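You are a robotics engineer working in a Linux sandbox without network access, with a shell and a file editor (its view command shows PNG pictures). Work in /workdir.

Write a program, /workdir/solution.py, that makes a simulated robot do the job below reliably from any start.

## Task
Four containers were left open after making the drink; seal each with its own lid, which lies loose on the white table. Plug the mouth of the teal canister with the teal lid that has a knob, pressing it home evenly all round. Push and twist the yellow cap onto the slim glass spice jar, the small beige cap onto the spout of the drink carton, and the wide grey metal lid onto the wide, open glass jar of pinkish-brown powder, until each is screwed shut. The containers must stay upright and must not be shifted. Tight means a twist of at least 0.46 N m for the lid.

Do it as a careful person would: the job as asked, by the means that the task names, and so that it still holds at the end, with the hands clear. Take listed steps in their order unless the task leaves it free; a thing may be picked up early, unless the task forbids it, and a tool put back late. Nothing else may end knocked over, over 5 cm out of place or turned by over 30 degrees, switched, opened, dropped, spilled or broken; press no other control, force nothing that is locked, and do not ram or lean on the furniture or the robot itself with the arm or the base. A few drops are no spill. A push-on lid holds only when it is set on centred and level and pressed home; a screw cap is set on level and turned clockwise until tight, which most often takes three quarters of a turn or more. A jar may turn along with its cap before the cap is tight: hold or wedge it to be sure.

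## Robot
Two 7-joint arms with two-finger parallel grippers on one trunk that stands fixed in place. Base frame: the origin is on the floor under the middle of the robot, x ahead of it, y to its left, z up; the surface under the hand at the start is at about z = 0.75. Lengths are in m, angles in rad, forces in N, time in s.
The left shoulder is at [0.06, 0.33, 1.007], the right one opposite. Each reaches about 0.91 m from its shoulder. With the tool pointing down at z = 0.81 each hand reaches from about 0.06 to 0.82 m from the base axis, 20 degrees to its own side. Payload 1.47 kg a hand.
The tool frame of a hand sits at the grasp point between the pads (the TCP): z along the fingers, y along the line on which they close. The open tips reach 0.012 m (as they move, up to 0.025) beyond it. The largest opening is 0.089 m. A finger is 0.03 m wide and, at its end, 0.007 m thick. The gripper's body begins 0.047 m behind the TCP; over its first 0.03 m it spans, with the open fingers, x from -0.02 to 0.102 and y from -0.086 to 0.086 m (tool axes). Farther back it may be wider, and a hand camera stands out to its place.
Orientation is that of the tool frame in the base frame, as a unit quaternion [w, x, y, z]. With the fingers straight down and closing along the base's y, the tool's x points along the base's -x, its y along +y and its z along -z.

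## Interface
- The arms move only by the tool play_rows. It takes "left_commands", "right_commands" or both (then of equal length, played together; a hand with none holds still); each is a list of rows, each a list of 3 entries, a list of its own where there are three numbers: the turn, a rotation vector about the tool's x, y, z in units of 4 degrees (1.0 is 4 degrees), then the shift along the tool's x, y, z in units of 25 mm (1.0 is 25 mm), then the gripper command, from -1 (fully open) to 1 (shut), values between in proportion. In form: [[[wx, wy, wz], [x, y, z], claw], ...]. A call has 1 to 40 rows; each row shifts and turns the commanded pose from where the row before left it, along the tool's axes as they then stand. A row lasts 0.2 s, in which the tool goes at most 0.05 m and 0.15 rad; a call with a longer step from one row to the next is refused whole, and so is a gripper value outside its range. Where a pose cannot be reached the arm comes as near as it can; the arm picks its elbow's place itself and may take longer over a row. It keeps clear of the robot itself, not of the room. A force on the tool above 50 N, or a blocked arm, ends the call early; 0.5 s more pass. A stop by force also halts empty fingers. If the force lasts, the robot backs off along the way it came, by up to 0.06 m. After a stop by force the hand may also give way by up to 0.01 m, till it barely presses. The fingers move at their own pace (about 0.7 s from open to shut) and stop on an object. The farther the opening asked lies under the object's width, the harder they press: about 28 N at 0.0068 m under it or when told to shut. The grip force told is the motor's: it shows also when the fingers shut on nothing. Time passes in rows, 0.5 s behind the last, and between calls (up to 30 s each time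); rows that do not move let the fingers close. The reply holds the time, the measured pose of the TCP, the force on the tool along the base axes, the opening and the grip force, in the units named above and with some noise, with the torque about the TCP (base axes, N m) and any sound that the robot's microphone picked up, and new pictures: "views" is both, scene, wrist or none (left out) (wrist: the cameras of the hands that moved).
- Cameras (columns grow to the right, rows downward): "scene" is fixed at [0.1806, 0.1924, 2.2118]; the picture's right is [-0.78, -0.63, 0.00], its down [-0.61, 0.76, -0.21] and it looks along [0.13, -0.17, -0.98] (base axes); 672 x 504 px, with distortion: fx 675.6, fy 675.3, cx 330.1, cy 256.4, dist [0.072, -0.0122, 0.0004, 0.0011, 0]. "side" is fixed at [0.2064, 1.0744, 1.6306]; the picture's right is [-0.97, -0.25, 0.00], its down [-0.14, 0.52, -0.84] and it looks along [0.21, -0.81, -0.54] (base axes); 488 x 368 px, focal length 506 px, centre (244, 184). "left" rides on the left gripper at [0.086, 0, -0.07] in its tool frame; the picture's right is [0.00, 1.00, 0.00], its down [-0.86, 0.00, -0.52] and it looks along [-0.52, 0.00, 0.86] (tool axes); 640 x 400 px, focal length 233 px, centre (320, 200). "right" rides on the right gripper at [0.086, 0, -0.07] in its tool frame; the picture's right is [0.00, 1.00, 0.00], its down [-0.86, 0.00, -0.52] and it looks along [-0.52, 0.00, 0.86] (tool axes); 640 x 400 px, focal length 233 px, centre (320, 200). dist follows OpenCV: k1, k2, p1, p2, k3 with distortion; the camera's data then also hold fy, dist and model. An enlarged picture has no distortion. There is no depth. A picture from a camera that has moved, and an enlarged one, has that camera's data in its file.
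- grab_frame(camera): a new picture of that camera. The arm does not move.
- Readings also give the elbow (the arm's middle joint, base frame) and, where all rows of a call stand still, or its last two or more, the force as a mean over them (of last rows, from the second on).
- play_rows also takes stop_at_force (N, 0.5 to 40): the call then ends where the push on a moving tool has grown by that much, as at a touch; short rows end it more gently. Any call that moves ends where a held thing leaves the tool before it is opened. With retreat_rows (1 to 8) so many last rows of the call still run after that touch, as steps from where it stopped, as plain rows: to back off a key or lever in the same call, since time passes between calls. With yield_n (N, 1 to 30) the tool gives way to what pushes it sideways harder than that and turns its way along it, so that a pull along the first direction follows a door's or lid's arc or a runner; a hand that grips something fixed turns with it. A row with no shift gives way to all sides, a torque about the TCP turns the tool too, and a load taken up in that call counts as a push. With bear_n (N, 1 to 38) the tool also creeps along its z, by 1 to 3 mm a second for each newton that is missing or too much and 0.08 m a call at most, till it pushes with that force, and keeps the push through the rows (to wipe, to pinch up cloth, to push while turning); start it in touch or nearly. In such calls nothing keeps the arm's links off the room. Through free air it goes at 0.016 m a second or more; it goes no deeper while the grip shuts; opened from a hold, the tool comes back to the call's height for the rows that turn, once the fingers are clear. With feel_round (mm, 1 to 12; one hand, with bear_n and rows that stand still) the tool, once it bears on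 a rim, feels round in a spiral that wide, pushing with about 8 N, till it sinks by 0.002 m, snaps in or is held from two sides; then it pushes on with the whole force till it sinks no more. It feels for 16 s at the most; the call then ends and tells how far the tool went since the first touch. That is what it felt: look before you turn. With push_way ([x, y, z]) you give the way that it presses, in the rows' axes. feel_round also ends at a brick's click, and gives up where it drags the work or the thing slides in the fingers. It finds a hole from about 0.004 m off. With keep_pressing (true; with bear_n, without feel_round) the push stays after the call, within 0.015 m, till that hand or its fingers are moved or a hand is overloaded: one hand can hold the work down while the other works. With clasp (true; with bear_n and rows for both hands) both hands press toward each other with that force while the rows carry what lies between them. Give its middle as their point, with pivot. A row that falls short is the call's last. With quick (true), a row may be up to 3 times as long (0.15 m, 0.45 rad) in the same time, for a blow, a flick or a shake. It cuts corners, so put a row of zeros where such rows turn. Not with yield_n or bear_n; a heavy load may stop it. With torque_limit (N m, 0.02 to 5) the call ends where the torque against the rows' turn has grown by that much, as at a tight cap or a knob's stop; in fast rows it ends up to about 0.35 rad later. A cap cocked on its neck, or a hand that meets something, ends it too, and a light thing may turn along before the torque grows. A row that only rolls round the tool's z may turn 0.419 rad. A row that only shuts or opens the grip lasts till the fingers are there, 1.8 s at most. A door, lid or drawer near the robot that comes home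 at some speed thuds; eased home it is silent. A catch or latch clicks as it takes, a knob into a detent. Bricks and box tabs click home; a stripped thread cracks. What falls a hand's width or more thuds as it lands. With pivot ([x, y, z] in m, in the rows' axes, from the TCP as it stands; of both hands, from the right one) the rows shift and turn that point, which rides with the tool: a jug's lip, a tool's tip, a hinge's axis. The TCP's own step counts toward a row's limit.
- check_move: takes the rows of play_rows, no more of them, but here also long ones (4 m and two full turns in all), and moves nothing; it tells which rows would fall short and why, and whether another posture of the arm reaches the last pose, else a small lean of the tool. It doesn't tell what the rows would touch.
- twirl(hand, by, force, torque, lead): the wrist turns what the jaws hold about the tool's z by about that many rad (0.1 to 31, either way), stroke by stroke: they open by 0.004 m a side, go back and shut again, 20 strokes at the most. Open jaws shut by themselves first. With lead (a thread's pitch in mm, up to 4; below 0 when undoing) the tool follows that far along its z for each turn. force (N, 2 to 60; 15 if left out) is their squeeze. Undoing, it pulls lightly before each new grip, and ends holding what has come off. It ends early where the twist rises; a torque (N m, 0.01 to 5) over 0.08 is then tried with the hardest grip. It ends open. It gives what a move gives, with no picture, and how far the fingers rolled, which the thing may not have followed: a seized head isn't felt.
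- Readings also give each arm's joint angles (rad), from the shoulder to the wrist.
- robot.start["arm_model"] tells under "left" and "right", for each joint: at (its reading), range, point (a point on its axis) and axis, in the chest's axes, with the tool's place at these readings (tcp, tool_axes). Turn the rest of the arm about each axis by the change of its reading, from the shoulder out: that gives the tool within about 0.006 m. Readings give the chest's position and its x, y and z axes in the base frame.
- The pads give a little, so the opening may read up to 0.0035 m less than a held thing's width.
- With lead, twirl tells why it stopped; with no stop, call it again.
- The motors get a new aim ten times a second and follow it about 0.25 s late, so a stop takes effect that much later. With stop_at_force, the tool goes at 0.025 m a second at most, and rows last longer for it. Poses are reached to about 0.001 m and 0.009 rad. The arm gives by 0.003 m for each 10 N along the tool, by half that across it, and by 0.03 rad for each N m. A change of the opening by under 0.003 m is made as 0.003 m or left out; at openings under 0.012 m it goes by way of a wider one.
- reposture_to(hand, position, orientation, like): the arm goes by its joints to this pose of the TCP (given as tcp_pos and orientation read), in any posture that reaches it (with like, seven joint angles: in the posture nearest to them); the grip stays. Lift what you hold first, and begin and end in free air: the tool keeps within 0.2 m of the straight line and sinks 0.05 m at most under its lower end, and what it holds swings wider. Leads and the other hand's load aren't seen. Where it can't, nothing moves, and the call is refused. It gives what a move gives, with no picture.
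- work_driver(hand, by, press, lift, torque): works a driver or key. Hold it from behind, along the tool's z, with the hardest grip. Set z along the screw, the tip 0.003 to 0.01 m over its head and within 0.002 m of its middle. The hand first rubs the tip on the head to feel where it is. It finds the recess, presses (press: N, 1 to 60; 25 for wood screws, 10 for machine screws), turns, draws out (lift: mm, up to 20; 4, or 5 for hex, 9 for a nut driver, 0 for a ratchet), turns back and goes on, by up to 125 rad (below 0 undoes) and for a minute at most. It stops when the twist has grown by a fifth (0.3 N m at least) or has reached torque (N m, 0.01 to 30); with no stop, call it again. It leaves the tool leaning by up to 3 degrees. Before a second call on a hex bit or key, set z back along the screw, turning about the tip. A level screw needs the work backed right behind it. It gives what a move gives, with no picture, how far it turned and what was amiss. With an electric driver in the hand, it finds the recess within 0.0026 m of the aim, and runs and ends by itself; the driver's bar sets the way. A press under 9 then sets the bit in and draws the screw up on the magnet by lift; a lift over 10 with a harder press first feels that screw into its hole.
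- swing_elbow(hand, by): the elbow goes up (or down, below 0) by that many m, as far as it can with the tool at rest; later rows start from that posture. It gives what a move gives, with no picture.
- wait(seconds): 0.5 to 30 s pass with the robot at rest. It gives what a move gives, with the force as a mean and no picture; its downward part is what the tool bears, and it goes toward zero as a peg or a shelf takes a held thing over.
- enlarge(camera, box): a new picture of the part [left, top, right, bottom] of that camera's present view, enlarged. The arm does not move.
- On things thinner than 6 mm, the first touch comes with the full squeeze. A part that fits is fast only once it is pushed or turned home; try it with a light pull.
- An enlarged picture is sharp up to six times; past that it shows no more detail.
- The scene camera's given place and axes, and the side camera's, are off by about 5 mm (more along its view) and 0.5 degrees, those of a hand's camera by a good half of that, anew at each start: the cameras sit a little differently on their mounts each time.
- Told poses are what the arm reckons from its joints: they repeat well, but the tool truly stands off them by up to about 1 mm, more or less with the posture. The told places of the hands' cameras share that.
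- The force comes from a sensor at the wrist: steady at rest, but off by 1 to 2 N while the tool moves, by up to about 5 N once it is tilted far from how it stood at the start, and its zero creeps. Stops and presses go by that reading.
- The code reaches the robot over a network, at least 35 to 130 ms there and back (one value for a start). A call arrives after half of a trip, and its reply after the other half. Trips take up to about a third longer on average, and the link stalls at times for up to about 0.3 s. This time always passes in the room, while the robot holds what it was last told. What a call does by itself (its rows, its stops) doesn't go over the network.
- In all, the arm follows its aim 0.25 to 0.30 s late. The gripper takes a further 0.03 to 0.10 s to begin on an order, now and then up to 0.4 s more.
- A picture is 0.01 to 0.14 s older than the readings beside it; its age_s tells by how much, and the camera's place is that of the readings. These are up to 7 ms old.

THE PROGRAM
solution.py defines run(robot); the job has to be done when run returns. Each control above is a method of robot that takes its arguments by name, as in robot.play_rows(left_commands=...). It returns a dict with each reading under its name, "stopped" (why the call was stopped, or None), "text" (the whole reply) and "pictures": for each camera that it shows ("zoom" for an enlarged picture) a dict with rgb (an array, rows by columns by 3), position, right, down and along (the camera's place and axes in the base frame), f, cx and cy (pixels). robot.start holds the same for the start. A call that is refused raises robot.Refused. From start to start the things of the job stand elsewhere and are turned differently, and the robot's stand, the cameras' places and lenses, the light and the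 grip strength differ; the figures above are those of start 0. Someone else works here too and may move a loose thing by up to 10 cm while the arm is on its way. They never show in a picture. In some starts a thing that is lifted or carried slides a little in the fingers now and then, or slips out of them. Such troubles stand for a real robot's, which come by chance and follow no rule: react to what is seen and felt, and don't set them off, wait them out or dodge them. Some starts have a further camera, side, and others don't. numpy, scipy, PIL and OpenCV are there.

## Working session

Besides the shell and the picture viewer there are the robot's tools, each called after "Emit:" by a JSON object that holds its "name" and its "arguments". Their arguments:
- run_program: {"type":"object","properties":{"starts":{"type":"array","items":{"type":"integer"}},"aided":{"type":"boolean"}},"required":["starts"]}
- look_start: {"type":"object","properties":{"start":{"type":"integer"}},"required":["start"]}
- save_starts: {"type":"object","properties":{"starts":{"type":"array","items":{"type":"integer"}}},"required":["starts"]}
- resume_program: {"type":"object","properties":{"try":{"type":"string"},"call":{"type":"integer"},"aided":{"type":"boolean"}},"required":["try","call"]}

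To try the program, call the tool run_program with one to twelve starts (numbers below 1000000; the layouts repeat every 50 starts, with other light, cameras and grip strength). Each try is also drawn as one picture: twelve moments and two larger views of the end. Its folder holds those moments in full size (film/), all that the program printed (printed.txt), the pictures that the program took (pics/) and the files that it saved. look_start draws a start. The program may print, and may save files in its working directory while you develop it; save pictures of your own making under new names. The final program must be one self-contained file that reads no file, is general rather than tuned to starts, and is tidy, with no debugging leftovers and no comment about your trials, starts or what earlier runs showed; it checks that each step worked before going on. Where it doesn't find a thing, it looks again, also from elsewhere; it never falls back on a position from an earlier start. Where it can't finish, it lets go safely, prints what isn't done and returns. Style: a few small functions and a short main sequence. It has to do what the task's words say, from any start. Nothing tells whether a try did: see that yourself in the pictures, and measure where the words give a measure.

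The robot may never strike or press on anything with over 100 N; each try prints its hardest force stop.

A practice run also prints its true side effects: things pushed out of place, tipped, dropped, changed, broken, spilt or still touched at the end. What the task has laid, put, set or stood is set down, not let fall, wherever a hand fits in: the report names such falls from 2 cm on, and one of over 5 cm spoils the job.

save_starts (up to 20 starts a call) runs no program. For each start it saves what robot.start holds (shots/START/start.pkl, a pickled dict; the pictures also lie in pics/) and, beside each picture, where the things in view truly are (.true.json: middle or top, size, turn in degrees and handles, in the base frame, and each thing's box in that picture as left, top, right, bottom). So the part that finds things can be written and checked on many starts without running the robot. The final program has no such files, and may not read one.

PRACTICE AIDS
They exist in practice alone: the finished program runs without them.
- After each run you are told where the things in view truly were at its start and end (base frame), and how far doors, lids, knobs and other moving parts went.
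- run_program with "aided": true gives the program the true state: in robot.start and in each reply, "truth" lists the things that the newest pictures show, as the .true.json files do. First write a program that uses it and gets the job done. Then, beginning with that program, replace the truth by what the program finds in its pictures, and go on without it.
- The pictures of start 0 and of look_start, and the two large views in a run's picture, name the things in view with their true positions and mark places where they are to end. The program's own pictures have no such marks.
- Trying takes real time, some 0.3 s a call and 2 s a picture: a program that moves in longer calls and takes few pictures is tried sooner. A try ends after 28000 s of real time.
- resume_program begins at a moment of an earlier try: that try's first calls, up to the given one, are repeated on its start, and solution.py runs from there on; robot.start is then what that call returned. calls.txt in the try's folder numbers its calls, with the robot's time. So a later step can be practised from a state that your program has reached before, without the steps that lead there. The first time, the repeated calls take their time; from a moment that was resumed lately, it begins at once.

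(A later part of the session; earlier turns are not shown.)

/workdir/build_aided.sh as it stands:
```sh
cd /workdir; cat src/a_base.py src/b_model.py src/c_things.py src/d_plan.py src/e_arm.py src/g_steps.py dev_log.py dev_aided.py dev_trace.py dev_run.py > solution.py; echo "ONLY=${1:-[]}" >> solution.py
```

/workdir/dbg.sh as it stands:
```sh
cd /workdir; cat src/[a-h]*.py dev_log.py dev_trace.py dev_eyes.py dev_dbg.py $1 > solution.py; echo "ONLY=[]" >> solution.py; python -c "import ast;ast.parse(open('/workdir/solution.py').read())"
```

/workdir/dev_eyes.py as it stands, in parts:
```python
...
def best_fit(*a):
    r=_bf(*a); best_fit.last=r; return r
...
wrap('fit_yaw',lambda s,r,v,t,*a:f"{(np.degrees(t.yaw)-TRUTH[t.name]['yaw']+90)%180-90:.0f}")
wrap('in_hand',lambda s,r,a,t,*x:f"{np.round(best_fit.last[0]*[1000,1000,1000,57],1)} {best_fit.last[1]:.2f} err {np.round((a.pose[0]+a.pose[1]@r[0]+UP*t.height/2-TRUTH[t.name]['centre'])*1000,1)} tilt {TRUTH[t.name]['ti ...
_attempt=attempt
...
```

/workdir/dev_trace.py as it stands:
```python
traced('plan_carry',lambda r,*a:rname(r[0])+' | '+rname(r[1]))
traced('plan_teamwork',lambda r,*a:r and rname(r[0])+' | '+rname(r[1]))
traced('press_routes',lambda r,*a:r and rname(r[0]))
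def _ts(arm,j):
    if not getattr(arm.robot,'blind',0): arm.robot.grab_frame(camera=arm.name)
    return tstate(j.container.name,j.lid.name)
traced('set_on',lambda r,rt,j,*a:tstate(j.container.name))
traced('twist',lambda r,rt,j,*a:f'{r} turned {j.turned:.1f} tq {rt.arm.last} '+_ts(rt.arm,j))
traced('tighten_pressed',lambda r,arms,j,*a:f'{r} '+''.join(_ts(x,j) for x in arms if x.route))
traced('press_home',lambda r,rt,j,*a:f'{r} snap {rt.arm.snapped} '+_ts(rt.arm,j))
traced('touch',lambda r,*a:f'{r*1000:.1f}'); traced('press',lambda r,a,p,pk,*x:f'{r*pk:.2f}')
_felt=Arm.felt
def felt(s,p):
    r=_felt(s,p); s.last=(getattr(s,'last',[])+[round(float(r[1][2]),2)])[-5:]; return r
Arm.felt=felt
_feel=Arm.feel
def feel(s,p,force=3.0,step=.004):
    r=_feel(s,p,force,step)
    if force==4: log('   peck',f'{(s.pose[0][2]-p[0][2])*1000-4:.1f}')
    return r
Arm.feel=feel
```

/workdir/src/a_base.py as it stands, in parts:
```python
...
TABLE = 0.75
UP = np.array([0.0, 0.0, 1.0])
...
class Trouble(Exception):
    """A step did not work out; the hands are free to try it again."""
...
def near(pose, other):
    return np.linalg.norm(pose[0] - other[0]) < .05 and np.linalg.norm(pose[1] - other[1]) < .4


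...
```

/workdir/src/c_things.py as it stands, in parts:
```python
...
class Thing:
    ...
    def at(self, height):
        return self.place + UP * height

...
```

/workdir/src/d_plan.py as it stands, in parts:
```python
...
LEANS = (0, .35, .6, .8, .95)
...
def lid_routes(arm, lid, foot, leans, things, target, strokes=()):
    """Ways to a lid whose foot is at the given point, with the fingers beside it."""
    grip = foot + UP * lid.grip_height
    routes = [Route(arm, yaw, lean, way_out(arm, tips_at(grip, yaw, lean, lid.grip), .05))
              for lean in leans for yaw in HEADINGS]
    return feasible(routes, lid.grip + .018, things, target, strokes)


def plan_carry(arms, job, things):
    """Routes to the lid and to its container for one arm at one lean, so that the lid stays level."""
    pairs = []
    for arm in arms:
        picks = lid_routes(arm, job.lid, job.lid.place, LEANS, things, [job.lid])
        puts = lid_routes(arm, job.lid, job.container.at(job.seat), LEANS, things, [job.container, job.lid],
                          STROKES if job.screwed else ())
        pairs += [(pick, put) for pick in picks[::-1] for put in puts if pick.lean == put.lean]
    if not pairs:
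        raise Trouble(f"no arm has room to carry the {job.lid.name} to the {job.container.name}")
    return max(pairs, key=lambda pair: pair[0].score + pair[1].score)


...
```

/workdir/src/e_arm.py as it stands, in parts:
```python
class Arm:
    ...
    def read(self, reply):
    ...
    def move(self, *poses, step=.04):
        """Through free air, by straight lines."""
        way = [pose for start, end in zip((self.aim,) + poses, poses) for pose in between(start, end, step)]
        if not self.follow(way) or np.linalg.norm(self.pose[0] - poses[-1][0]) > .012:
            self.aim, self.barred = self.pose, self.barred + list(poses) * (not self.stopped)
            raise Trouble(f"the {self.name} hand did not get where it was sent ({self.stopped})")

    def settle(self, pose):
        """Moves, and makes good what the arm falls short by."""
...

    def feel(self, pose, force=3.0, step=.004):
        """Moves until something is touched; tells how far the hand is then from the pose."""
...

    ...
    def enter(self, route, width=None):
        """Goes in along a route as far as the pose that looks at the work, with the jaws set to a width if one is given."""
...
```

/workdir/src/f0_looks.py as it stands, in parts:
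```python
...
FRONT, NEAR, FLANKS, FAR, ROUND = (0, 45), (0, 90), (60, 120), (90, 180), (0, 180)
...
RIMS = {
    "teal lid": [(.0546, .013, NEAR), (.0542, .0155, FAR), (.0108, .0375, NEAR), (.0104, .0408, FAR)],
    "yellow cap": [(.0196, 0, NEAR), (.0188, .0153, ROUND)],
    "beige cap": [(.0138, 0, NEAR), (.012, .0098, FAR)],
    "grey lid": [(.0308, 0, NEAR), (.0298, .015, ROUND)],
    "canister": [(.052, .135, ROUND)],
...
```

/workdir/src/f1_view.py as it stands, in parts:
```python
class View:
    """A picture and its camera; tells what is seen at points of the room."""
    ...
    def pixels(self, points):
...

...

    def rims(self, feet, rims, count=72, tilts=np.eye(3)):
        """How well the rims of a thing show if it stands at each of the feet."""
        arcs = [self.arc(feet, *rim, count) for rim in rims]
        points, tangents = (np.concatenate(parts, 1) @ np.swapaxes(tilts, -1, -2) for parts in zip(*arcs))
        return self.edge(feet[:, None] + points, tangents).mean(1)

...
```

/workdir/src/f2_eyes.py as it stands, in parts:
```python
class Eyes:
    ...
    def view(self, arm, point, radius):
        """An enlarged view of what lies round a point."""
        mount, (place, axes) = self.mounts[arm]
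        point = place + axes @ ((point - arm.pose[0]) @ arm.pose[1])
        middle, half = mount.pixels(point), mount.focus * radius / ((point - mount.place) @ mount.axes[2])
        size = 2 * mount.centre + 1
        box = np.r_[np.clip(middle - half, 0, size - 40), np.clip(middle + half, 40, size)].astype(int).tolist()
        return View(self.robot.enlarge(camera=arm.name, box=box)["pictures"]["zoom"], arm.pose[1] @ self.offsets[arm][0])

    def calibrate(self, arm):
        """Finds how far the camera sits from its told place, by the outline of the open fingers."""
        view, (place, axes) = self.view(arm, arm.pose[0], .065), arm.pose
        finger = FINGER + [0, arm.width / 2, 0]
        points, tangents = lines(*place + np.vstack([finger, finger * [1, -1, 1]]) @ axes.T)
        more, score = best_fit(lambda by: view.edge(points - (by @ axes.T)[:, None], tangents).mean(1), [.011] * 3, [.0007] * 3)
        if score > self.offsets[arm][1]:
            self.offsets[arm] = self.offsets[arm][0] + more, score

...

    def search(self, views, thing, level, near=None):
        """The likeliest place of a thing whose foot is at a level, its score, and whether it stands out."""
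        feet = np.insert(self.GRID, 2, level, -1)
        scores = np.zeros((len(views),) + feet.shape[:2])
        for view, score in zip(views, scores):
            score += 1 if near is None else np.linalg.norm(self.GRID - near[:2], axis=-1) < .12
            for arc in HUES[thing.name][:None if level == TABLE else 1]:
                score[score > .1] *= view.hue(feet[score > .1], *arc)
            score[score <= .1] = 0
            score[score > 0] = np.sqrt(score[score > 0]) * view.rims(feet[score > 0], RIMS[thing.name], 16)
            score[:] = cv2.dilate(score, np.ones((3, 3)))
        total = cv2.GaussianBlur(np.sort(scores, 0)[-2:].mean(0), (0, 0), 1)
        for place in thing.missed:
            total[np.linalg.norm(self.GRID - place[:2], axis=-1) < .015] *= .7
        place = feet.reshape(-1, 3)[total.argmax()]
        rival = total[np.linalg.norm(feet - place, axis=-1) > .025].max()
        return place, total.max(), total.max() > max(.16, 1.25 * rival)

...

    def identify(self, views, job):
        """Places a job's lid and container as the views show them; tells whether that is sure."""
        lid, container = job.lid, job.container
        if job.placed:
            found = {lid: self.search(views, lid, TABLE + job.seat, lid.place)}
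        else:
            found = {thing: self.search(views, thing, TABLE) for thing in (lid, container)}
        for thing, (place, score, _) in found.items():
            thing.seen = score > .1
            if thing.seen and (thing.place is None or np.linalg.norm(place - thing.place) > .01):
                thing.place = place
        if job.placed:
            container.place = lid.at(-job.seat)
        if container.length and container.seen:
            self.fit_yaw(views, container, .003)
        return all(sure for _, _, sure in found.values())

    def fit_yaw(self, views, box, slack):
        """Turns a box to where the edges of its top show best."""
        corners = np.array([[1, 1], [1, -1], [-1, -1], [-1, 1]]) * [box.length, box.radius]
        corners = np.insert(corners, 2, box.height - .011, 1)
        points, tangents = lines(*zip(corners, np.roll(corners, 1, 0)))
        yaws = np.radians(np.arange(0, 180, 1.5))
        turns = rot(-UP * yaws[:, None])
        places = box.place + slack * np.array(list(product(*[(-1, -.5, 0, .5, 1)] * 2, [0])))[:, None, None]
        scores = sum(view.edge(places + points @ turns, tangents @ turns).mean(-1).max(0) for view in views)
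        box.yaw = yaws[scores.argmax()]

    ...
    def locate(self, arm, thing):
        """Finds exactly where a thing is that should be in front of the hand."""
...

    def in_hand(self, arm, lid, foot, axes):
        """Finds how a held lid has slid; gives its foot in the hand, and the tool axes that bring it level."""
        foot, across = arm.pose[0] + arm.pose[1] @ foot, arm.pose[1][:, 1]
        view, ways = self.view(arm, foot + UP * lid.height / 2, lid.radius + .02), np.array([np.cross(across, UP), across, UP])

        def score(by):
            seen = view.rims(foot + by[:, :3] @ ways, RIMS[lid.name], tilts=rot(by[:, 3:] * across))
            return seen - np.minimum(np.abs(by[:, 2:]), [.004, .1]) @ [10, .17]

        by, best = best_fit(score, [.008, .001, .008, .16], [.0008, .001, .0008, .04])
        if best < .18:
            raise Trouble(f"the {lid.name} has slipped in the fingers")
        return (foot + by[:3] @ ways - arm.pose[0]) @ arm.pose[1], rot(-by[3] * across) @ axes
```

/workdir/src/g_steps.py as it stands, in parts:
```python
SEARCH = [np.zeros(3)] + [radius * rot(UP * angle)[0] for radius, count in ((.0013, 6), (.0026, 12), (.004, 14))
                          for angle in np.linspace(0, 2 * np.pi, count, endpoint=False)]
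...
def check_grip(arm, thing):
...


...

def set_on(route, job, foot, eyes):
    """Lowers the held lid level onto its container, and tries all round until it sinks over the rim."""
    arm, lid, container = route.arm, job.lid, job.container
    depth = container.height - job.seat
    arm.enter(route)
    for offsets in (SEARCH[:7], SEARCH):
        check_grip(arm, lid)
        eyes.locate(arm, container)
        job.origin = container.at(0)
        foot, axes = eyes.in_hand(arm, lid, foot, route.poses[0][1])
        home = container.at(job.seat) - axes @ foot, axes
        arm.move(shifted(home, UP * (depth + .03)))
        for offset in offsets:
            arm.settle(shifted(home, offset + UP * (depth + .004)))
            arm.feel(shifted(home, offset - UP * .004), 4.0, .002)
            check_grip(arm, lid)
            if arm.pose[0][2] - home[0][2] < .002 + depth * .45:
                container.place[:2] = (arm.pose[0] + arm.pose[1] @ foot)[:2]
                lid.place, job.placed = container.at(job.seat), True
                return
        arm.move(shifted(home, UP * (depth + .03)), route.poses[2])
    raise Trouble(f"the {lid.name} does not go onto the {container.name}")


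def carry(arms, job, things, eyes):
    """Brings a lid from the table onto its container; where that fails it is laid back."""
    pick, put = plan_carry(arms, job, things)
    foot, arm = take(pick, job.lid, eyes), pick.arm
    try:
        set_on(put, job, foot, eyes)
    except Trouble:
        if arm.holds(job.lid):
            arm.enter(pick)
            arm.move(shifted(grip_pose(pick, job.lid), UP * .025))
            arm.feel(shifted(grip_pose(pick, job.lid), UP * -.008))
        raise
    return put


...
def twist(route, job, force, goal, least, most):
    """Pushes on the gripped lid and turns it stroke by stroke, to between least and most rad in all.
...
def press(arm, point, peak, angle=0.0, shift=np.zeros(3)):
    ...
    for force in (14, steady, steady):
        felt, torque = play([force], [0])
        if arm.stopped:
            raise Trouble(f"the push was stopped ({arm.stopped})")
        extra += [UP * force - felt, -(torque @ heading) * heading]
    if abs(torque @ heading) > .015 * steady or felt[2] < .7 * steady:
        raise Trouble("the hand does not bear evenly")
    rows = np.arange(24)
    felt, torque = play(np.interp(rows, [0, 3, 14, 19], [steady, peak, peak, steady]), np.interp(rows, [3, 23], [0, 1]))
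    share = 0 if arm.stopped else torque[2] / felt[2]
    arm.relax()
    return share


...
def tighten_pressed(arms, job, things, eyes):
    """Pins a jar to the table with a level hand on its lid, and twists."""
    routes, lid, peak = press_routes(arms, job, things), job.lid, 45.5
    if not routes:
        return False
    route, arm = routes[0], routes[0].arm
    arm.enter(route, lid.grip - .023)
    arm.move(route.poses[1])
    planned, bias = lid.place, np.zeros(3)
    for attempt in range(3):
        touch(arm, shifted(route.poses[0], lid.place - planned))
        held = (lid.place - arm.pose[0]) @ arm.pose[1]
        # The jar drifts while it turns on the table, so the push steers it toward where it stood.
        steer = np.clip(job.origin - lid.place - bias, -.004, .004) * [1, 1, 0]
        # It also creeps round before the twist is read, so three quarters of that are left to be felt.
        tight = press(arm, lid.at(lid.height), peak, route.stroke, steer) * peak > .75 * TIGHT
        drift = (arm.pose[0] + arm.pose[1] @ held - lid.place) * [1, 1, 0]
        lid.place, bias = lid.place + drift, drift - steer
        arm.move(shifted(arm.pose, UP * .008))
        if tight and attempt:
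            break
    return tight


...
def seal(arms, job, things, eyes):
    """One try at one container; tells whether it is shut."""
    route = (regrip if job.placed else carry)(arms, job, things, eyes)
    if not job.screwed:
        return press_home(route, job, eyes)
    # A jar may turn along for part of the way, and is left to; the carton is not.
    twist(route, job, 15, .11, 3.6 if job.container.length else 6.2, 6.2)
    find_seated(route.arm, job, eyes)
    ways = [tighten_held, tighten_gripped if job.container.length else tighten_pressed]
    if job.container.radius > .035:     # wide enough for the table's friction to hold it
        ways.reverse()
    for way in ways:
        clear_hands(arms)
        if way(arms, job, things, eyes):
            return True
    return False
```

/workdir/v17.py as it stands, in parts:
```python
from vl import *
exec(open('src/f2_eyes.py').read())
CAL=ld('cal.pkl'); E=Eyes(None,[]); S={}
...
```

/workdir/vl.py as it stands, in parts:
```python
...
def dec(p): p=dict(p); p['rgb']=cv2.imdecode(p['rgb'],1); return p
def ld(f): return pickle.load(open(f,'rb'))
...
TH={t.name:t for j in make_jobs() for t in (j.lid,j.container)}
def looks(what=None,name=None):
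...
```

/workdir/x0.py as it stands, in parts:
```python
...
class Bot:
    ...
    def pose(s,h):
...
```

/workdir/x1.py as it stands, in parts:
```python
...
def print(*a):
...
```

```bash
cd /workdir; python - <<'E'
def sub(f,a,b):
    s=open(f).read(); assert s.count(a)==1,(f,a,s.count(a)); open(f,'w').write(s.replace(a,b))
def cut(f,a,b,new):
    s=open(f).read(); i=s.index(a); j=s.index(b,i) if b else len(s); open(f,'w').write(s[:i]+new+s[j:])
sub('src/f0_looks.py','(.0188, .0153, ROUND)','(.0188, .0153, FAR)')
sub('src/f1_view.py','''count=72, tilts=np.eye(3)):''','''count=72):''')
sub('src/f1_view.py','''(np.concatenate(parts, 1) @ np.swapaxes(tilts, -1, -2) for parts''','''(np.concatenate(parts, 1) for parts''')
E2='src/f2_eyes.py'
cut(E2,'        return View(self.robot.enlarge','\n    def calibrate','''        picture = self.robot.enlarge(camera=arm.name, box=box)["pictures"]["zoom"]
        return View(picture, arm.pose[1] @ self.offsets[arm][0], max(1.0, picture["f"] * .00033 / depth))
''')
sub(E2,'''        middle, half = mount.pixels(point), mount.focus * radius / ((point - mount.place) @ mount.axes[2])
        size = 2 * mount.centre + 1
''','''        depth = (point - mount.place) @ mount.axes[2]
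        middle, half, size = mount.pixels(point), mount.focus * radius / depth, 2 * mount.centre + 1
''')
cut(E2,'    def identify','    def fit_yaw','''    def identify(self, views, job):
        """Places a job's lid and container as the views show them; tells whether that is sure."""
        lid, container = job.lid, job.container
        found = {thing: self.search(views, thing, TABLE) for thing in (lid, container)}
        if job.origin is not None:      # the lid has been brought there, and may have stayed
            level = job.seat if job.placed else container.height
            on_top = self.search(views, lid, TABLE + level, container.place, .12 if job.placed else .02)
            if on_top[1] > found[lid][1]:
                found = {lid: on_top, container: (on_top[0] - UP * level,) + on_top[1:]}
            else:
                job.placed, job.turned = False, 0.0
        for thing, (place, score, _) in found.items():
            thing.seen = score > .1
            if thing.seen and (thing.place is None or np.linalg.norm(place - thing.place) > .008):
                thing.place = place
        if container.length and container.seen:
            self.fit_yaw(views, container, .003)
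        return all(sure for _, _, sure in found.values())

''')
sub(E2,'def search(self, views, thing, level, near=None):','def search(self, views, thing, level, near=np.zeros(3), within=np.inf):')
sub(E2,'score += 1 if near is None else np.linalg.norm(self.GRID - near[:2], axis=-1) < .12','score += np.linalg.norm(self.GRID - near[:2], axis=-1) < within')
cut(E2,'    def in_hand',None,'''    def in_hand(self, arm, lid, foot):
        """Finds where a held lid's foot is in the hand; gives that, and the line of sight along which it is unsure."""
        foot, across = arm.pose[0] + arm.pose[1] @ foot, arm.pose[1][:, 1]
        view = self.view(arm, foot + UP * lid.height / 2, lid.radius + .022)
        sight = foot + UP * lid.height / 2 - view.place
        ways = np.array([np.cross(across, UP), across, sight / sight[2]])

        def score(by):
            return view.rims(foot + by @ ways, RIMS[lid.name], 48) - 12 * np.minimum(np.abs(by[:, 2]), .005)

        by, best = best_fit(score, [.012, .0012, .009], [.0006, .0006, .0015])
        if best < .15:
            raise Trouble(f"the {lid.name} has slipped in the fingers")
        return (foot + by @ ways - arm.pose[0]) @ arm.pose[1], ways[2] @ arm.pose[1]


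''')
G='src/g_steps.py'
cut(G,'def set_on','def carry','''def set_on(route, job, foot, eyes):
    """Lowers the held lid level onto its container, and tries all round until it sinks over the rim."""
    arm, lid, container, axes = route.arm, job.lid, job.container, route.poses[0][1]
    depth = container.height - job.seat

    def held_at(shift):
        return container.at(job.seat) + shift - axes @ foot, axes

    def probe(offset, margin=0.0):
        """How far over its seat the lid comes to rest when it is lowered with an offset."""
        arm.settle(held_at(offset + UP * (depth + .004 + margin)))
        arm.feel(held_at(offset - UP * (.004 + margin)), 4.0, .002)
        check_grip(arm, lid)
        return arm.pose[0][2] - held_at(0)[0][2]

    arm.enter(route)
    for count in (7, 19, len(SEARCH)):
        check_grip(arm, lid)
        eyes.locate(arm, container)
        job.origin = container.at(0)
        foot, sight = eyes.in_hand(arm, lid, foot)
        arm.move(held_at(UP * (depth + .03)))
        if job.screwed:     # off centre it is sure to rest on the rim, which tells how high it sits in the fingers
            foot = foot - sight * (probe(.008 * np.cross(axes[:, 1], UP) * (-1) ** (count == 19), .006) - depth)
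        for offset in SEARCH[:count]:
            if probe(offset) < .002 + depth * .45:
                container.place[:2] = (arm.pose[0] + arm.pose[1] @ foot)[:2]
                lid.place, job.placed = container.at(job.seat), True
                return
        arm.move(held_at(UP * (depth + .03)), route.poses[2])
    raise Trouble(f"the {lid.name} does not go onto the {container.name}")


''')
sub(G,'twist(route, job, 15, .11, 3.6 if job.container.length else 6.2, 6.2)','twist(route, job, 15, .11, *((3.6, 6.2) if job.container.length else (5.3, 5.3)))')
sub(G,'np.interp(rows, [3, 23], [0, 1])','np.interp(rows, [3, 14, 23], [0, .7, 1])')
sub(G,'for attempt in range(3):','for repeat in range(round(1.05 / route.stroke)):')
sub(G,'if tight and attempt:','if tight and repeat:')
sub('src/d_plan.py','''    pairs = []
    for arm in arms:
        picks = lid_routes(arm, job.lid, job.lid.place, LEANS, things, [job.lid])''','''    pairs, touched = [], [job.lid] + [job.container] * (job.lid.place[2] > TABLE)
    for arm in arms:
        picks = lid_routes(arm, job.lid, job.lid.place, LEANS, things, touched)''')
sub('src/d_plan.py','[job.container] * (job.lid.place[2] > TABLE)','[job.container] * int(job.lid.place[2] > TABLE)')
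sub('dev_eyes.py',"{np.round(best_fit.last[0]*[1000,1000,1000,57],1)}","{np.round(best_fit.last[0]*1000,1)}")
E
cat > v23.py <<'E'
from vl import *
CAL=ld('cal.pkl'); S={}; rng=np.random.default_rng(0)
for d in looks('loc'):
    n=d['name']; to=d['zoom']['position']-d['true']-UP*TH[n].height
    if d['tilt']>20 or to[2]/np.linalg.norm(to)<.6: continue
    v=View(dec(d['zoom']),d['pose'][1]@CAL[d['run'],d['arm']],max(1,d['zoom']['f']*.00033/(-to@d['zoom']['along']))); y=d['pose'][1][:,1]; h=np.cross(UP,y); c=d['true']+np.r_[rng.uniform(-.005,.005,2),0]
    o,s=best_fit(lambda o:v.rims(c+o,RIMS[n]),[.015,.015,0],[.0006,.0006,1]); o=(c+o-d['true'])*1000
    S.setdefault((n,bool(d['true'][2]>.751)),[]).append([o@h,o@y,s])
for k,a in sorted(S.items()): a=np.array(a); print(k,len(a),a[:,:2].mean(0),a[:,:2].std(0),np.abs(a[:,:2]).max().round(1),'score',a[:,2].min().round(2),np.median(a[:,2]).round(2))
E
python v23.py
```

```text
('beige cap', False) 34 [0.59 0.23] [1.61 1.66] 3.7 score 0.3 0.38
('beige cap', True) 51 [0.69 0.3 ] [1.36 1.16] 4.7 score 0.4 0.48
('canister', False) 16 [-0.69  0.41] [1.03 1.17] 2.7 score 0.39 0.47
('carton', False) 20 [0.32 0.48] [1.3  1.22] 3.3 score 0.64 0.71
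('grey lid', False) 50 [0.09 0.01] [1.1  0.82] 2.9 score 0.33 0.43
('grey lid', True) 24 [0.48 0.08] [1.04 0.65] 2.4 score 0.36 0.5
('spice jar', False) 19 [-0.01  0.11] [0.95 0.92] 2.5 score 0.49 0.61
('teal lid', False) 32 [0.17 0.01] [0.84 0.85] 2.4 score 0.49 0.57
('teal lid', True) 16 [-0.   -0.06] [1.02 0.81] 2.4 score 0.52 0.58
('wide jar', False) 25 [0.43 0.13] [1.91 0.87] 5.4 score 0.33 0.46
('yellow cap', False) 32 [0.03 0.19] [0.79 0.68] 1.9 score 0.52 0.57
('yellow cap', True) 41 [0.29 0.41] [1.02 0.99] 3.4 score 0.57 0.69
```

```bash
cd /workdir; ls; wc -l src/*.py; cat build_dev.sh
```

```text
bad.txt
build_aided.sh
build_dev.sh
bx.sh
cal.pkl
d1.py
dbg.sh
dev_aided.py
dev_dbg.py
dev_eyes.py
dev_f10.py
dev_f11.py
dev_f6.py
dev_f7.py
dev_f8.py
dev_f9.py
dev_log.py
dev_run.py
dev_trace.py
dr.py
e1.py
e10.py
e11.py
e12.py
e13.py
e2.py
e3.py
e4.py
e5.py
e6.py
e7.py
e8.py
e9.py
err.pkl
f1.py
f2.py
f3.py
f4.py
f5.py
layouts.py
lg.sh
lgs.sh
lk.py
log.txt
mont.py
old
p1.py
p2.py
p3.py
p4.py
p5.py
pics
q1.py
q2.py
q3.py
q4.py
q5.py
q6.py
q7.py
runs
shots
sm.py
sm2.py
solution.py
src
start0
t1.py
t2.py
t3.py
tab.py
tab2.py
v
v1.py
v10.py
v11.py
v12.py
v13.py
v14.py
v15.py
v16.py
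v17.py
v18.py
v19.py
v2.py
v20.py
v21.py
v22.py
v23.py
v3.py
v4.py
v5.py
v6.py
v7.py
v8.py
v9.py
vl.py
x0.py
x1.py
   67 src/a_base.py
   67 src/b_model.py
   49 src/c_things.py
  160 src/d_plan.py
  142 src/e_arm.py
   30 src/f0_looks.py
   73 src/f1_view.py
  130 src/f2_eyes.py
  260 src/g_steps.py
   28 src/h_run.py
 1006 total
cd /workdir; cat src/[a-h]*.py dev_log.py dev_trace.py dev_eyes.py > solution.py; echo "ONLY=${1:-[]}" >> solution.py; python -c "import ast;ast.parse(open('/workdir/solution.py').read())"
```

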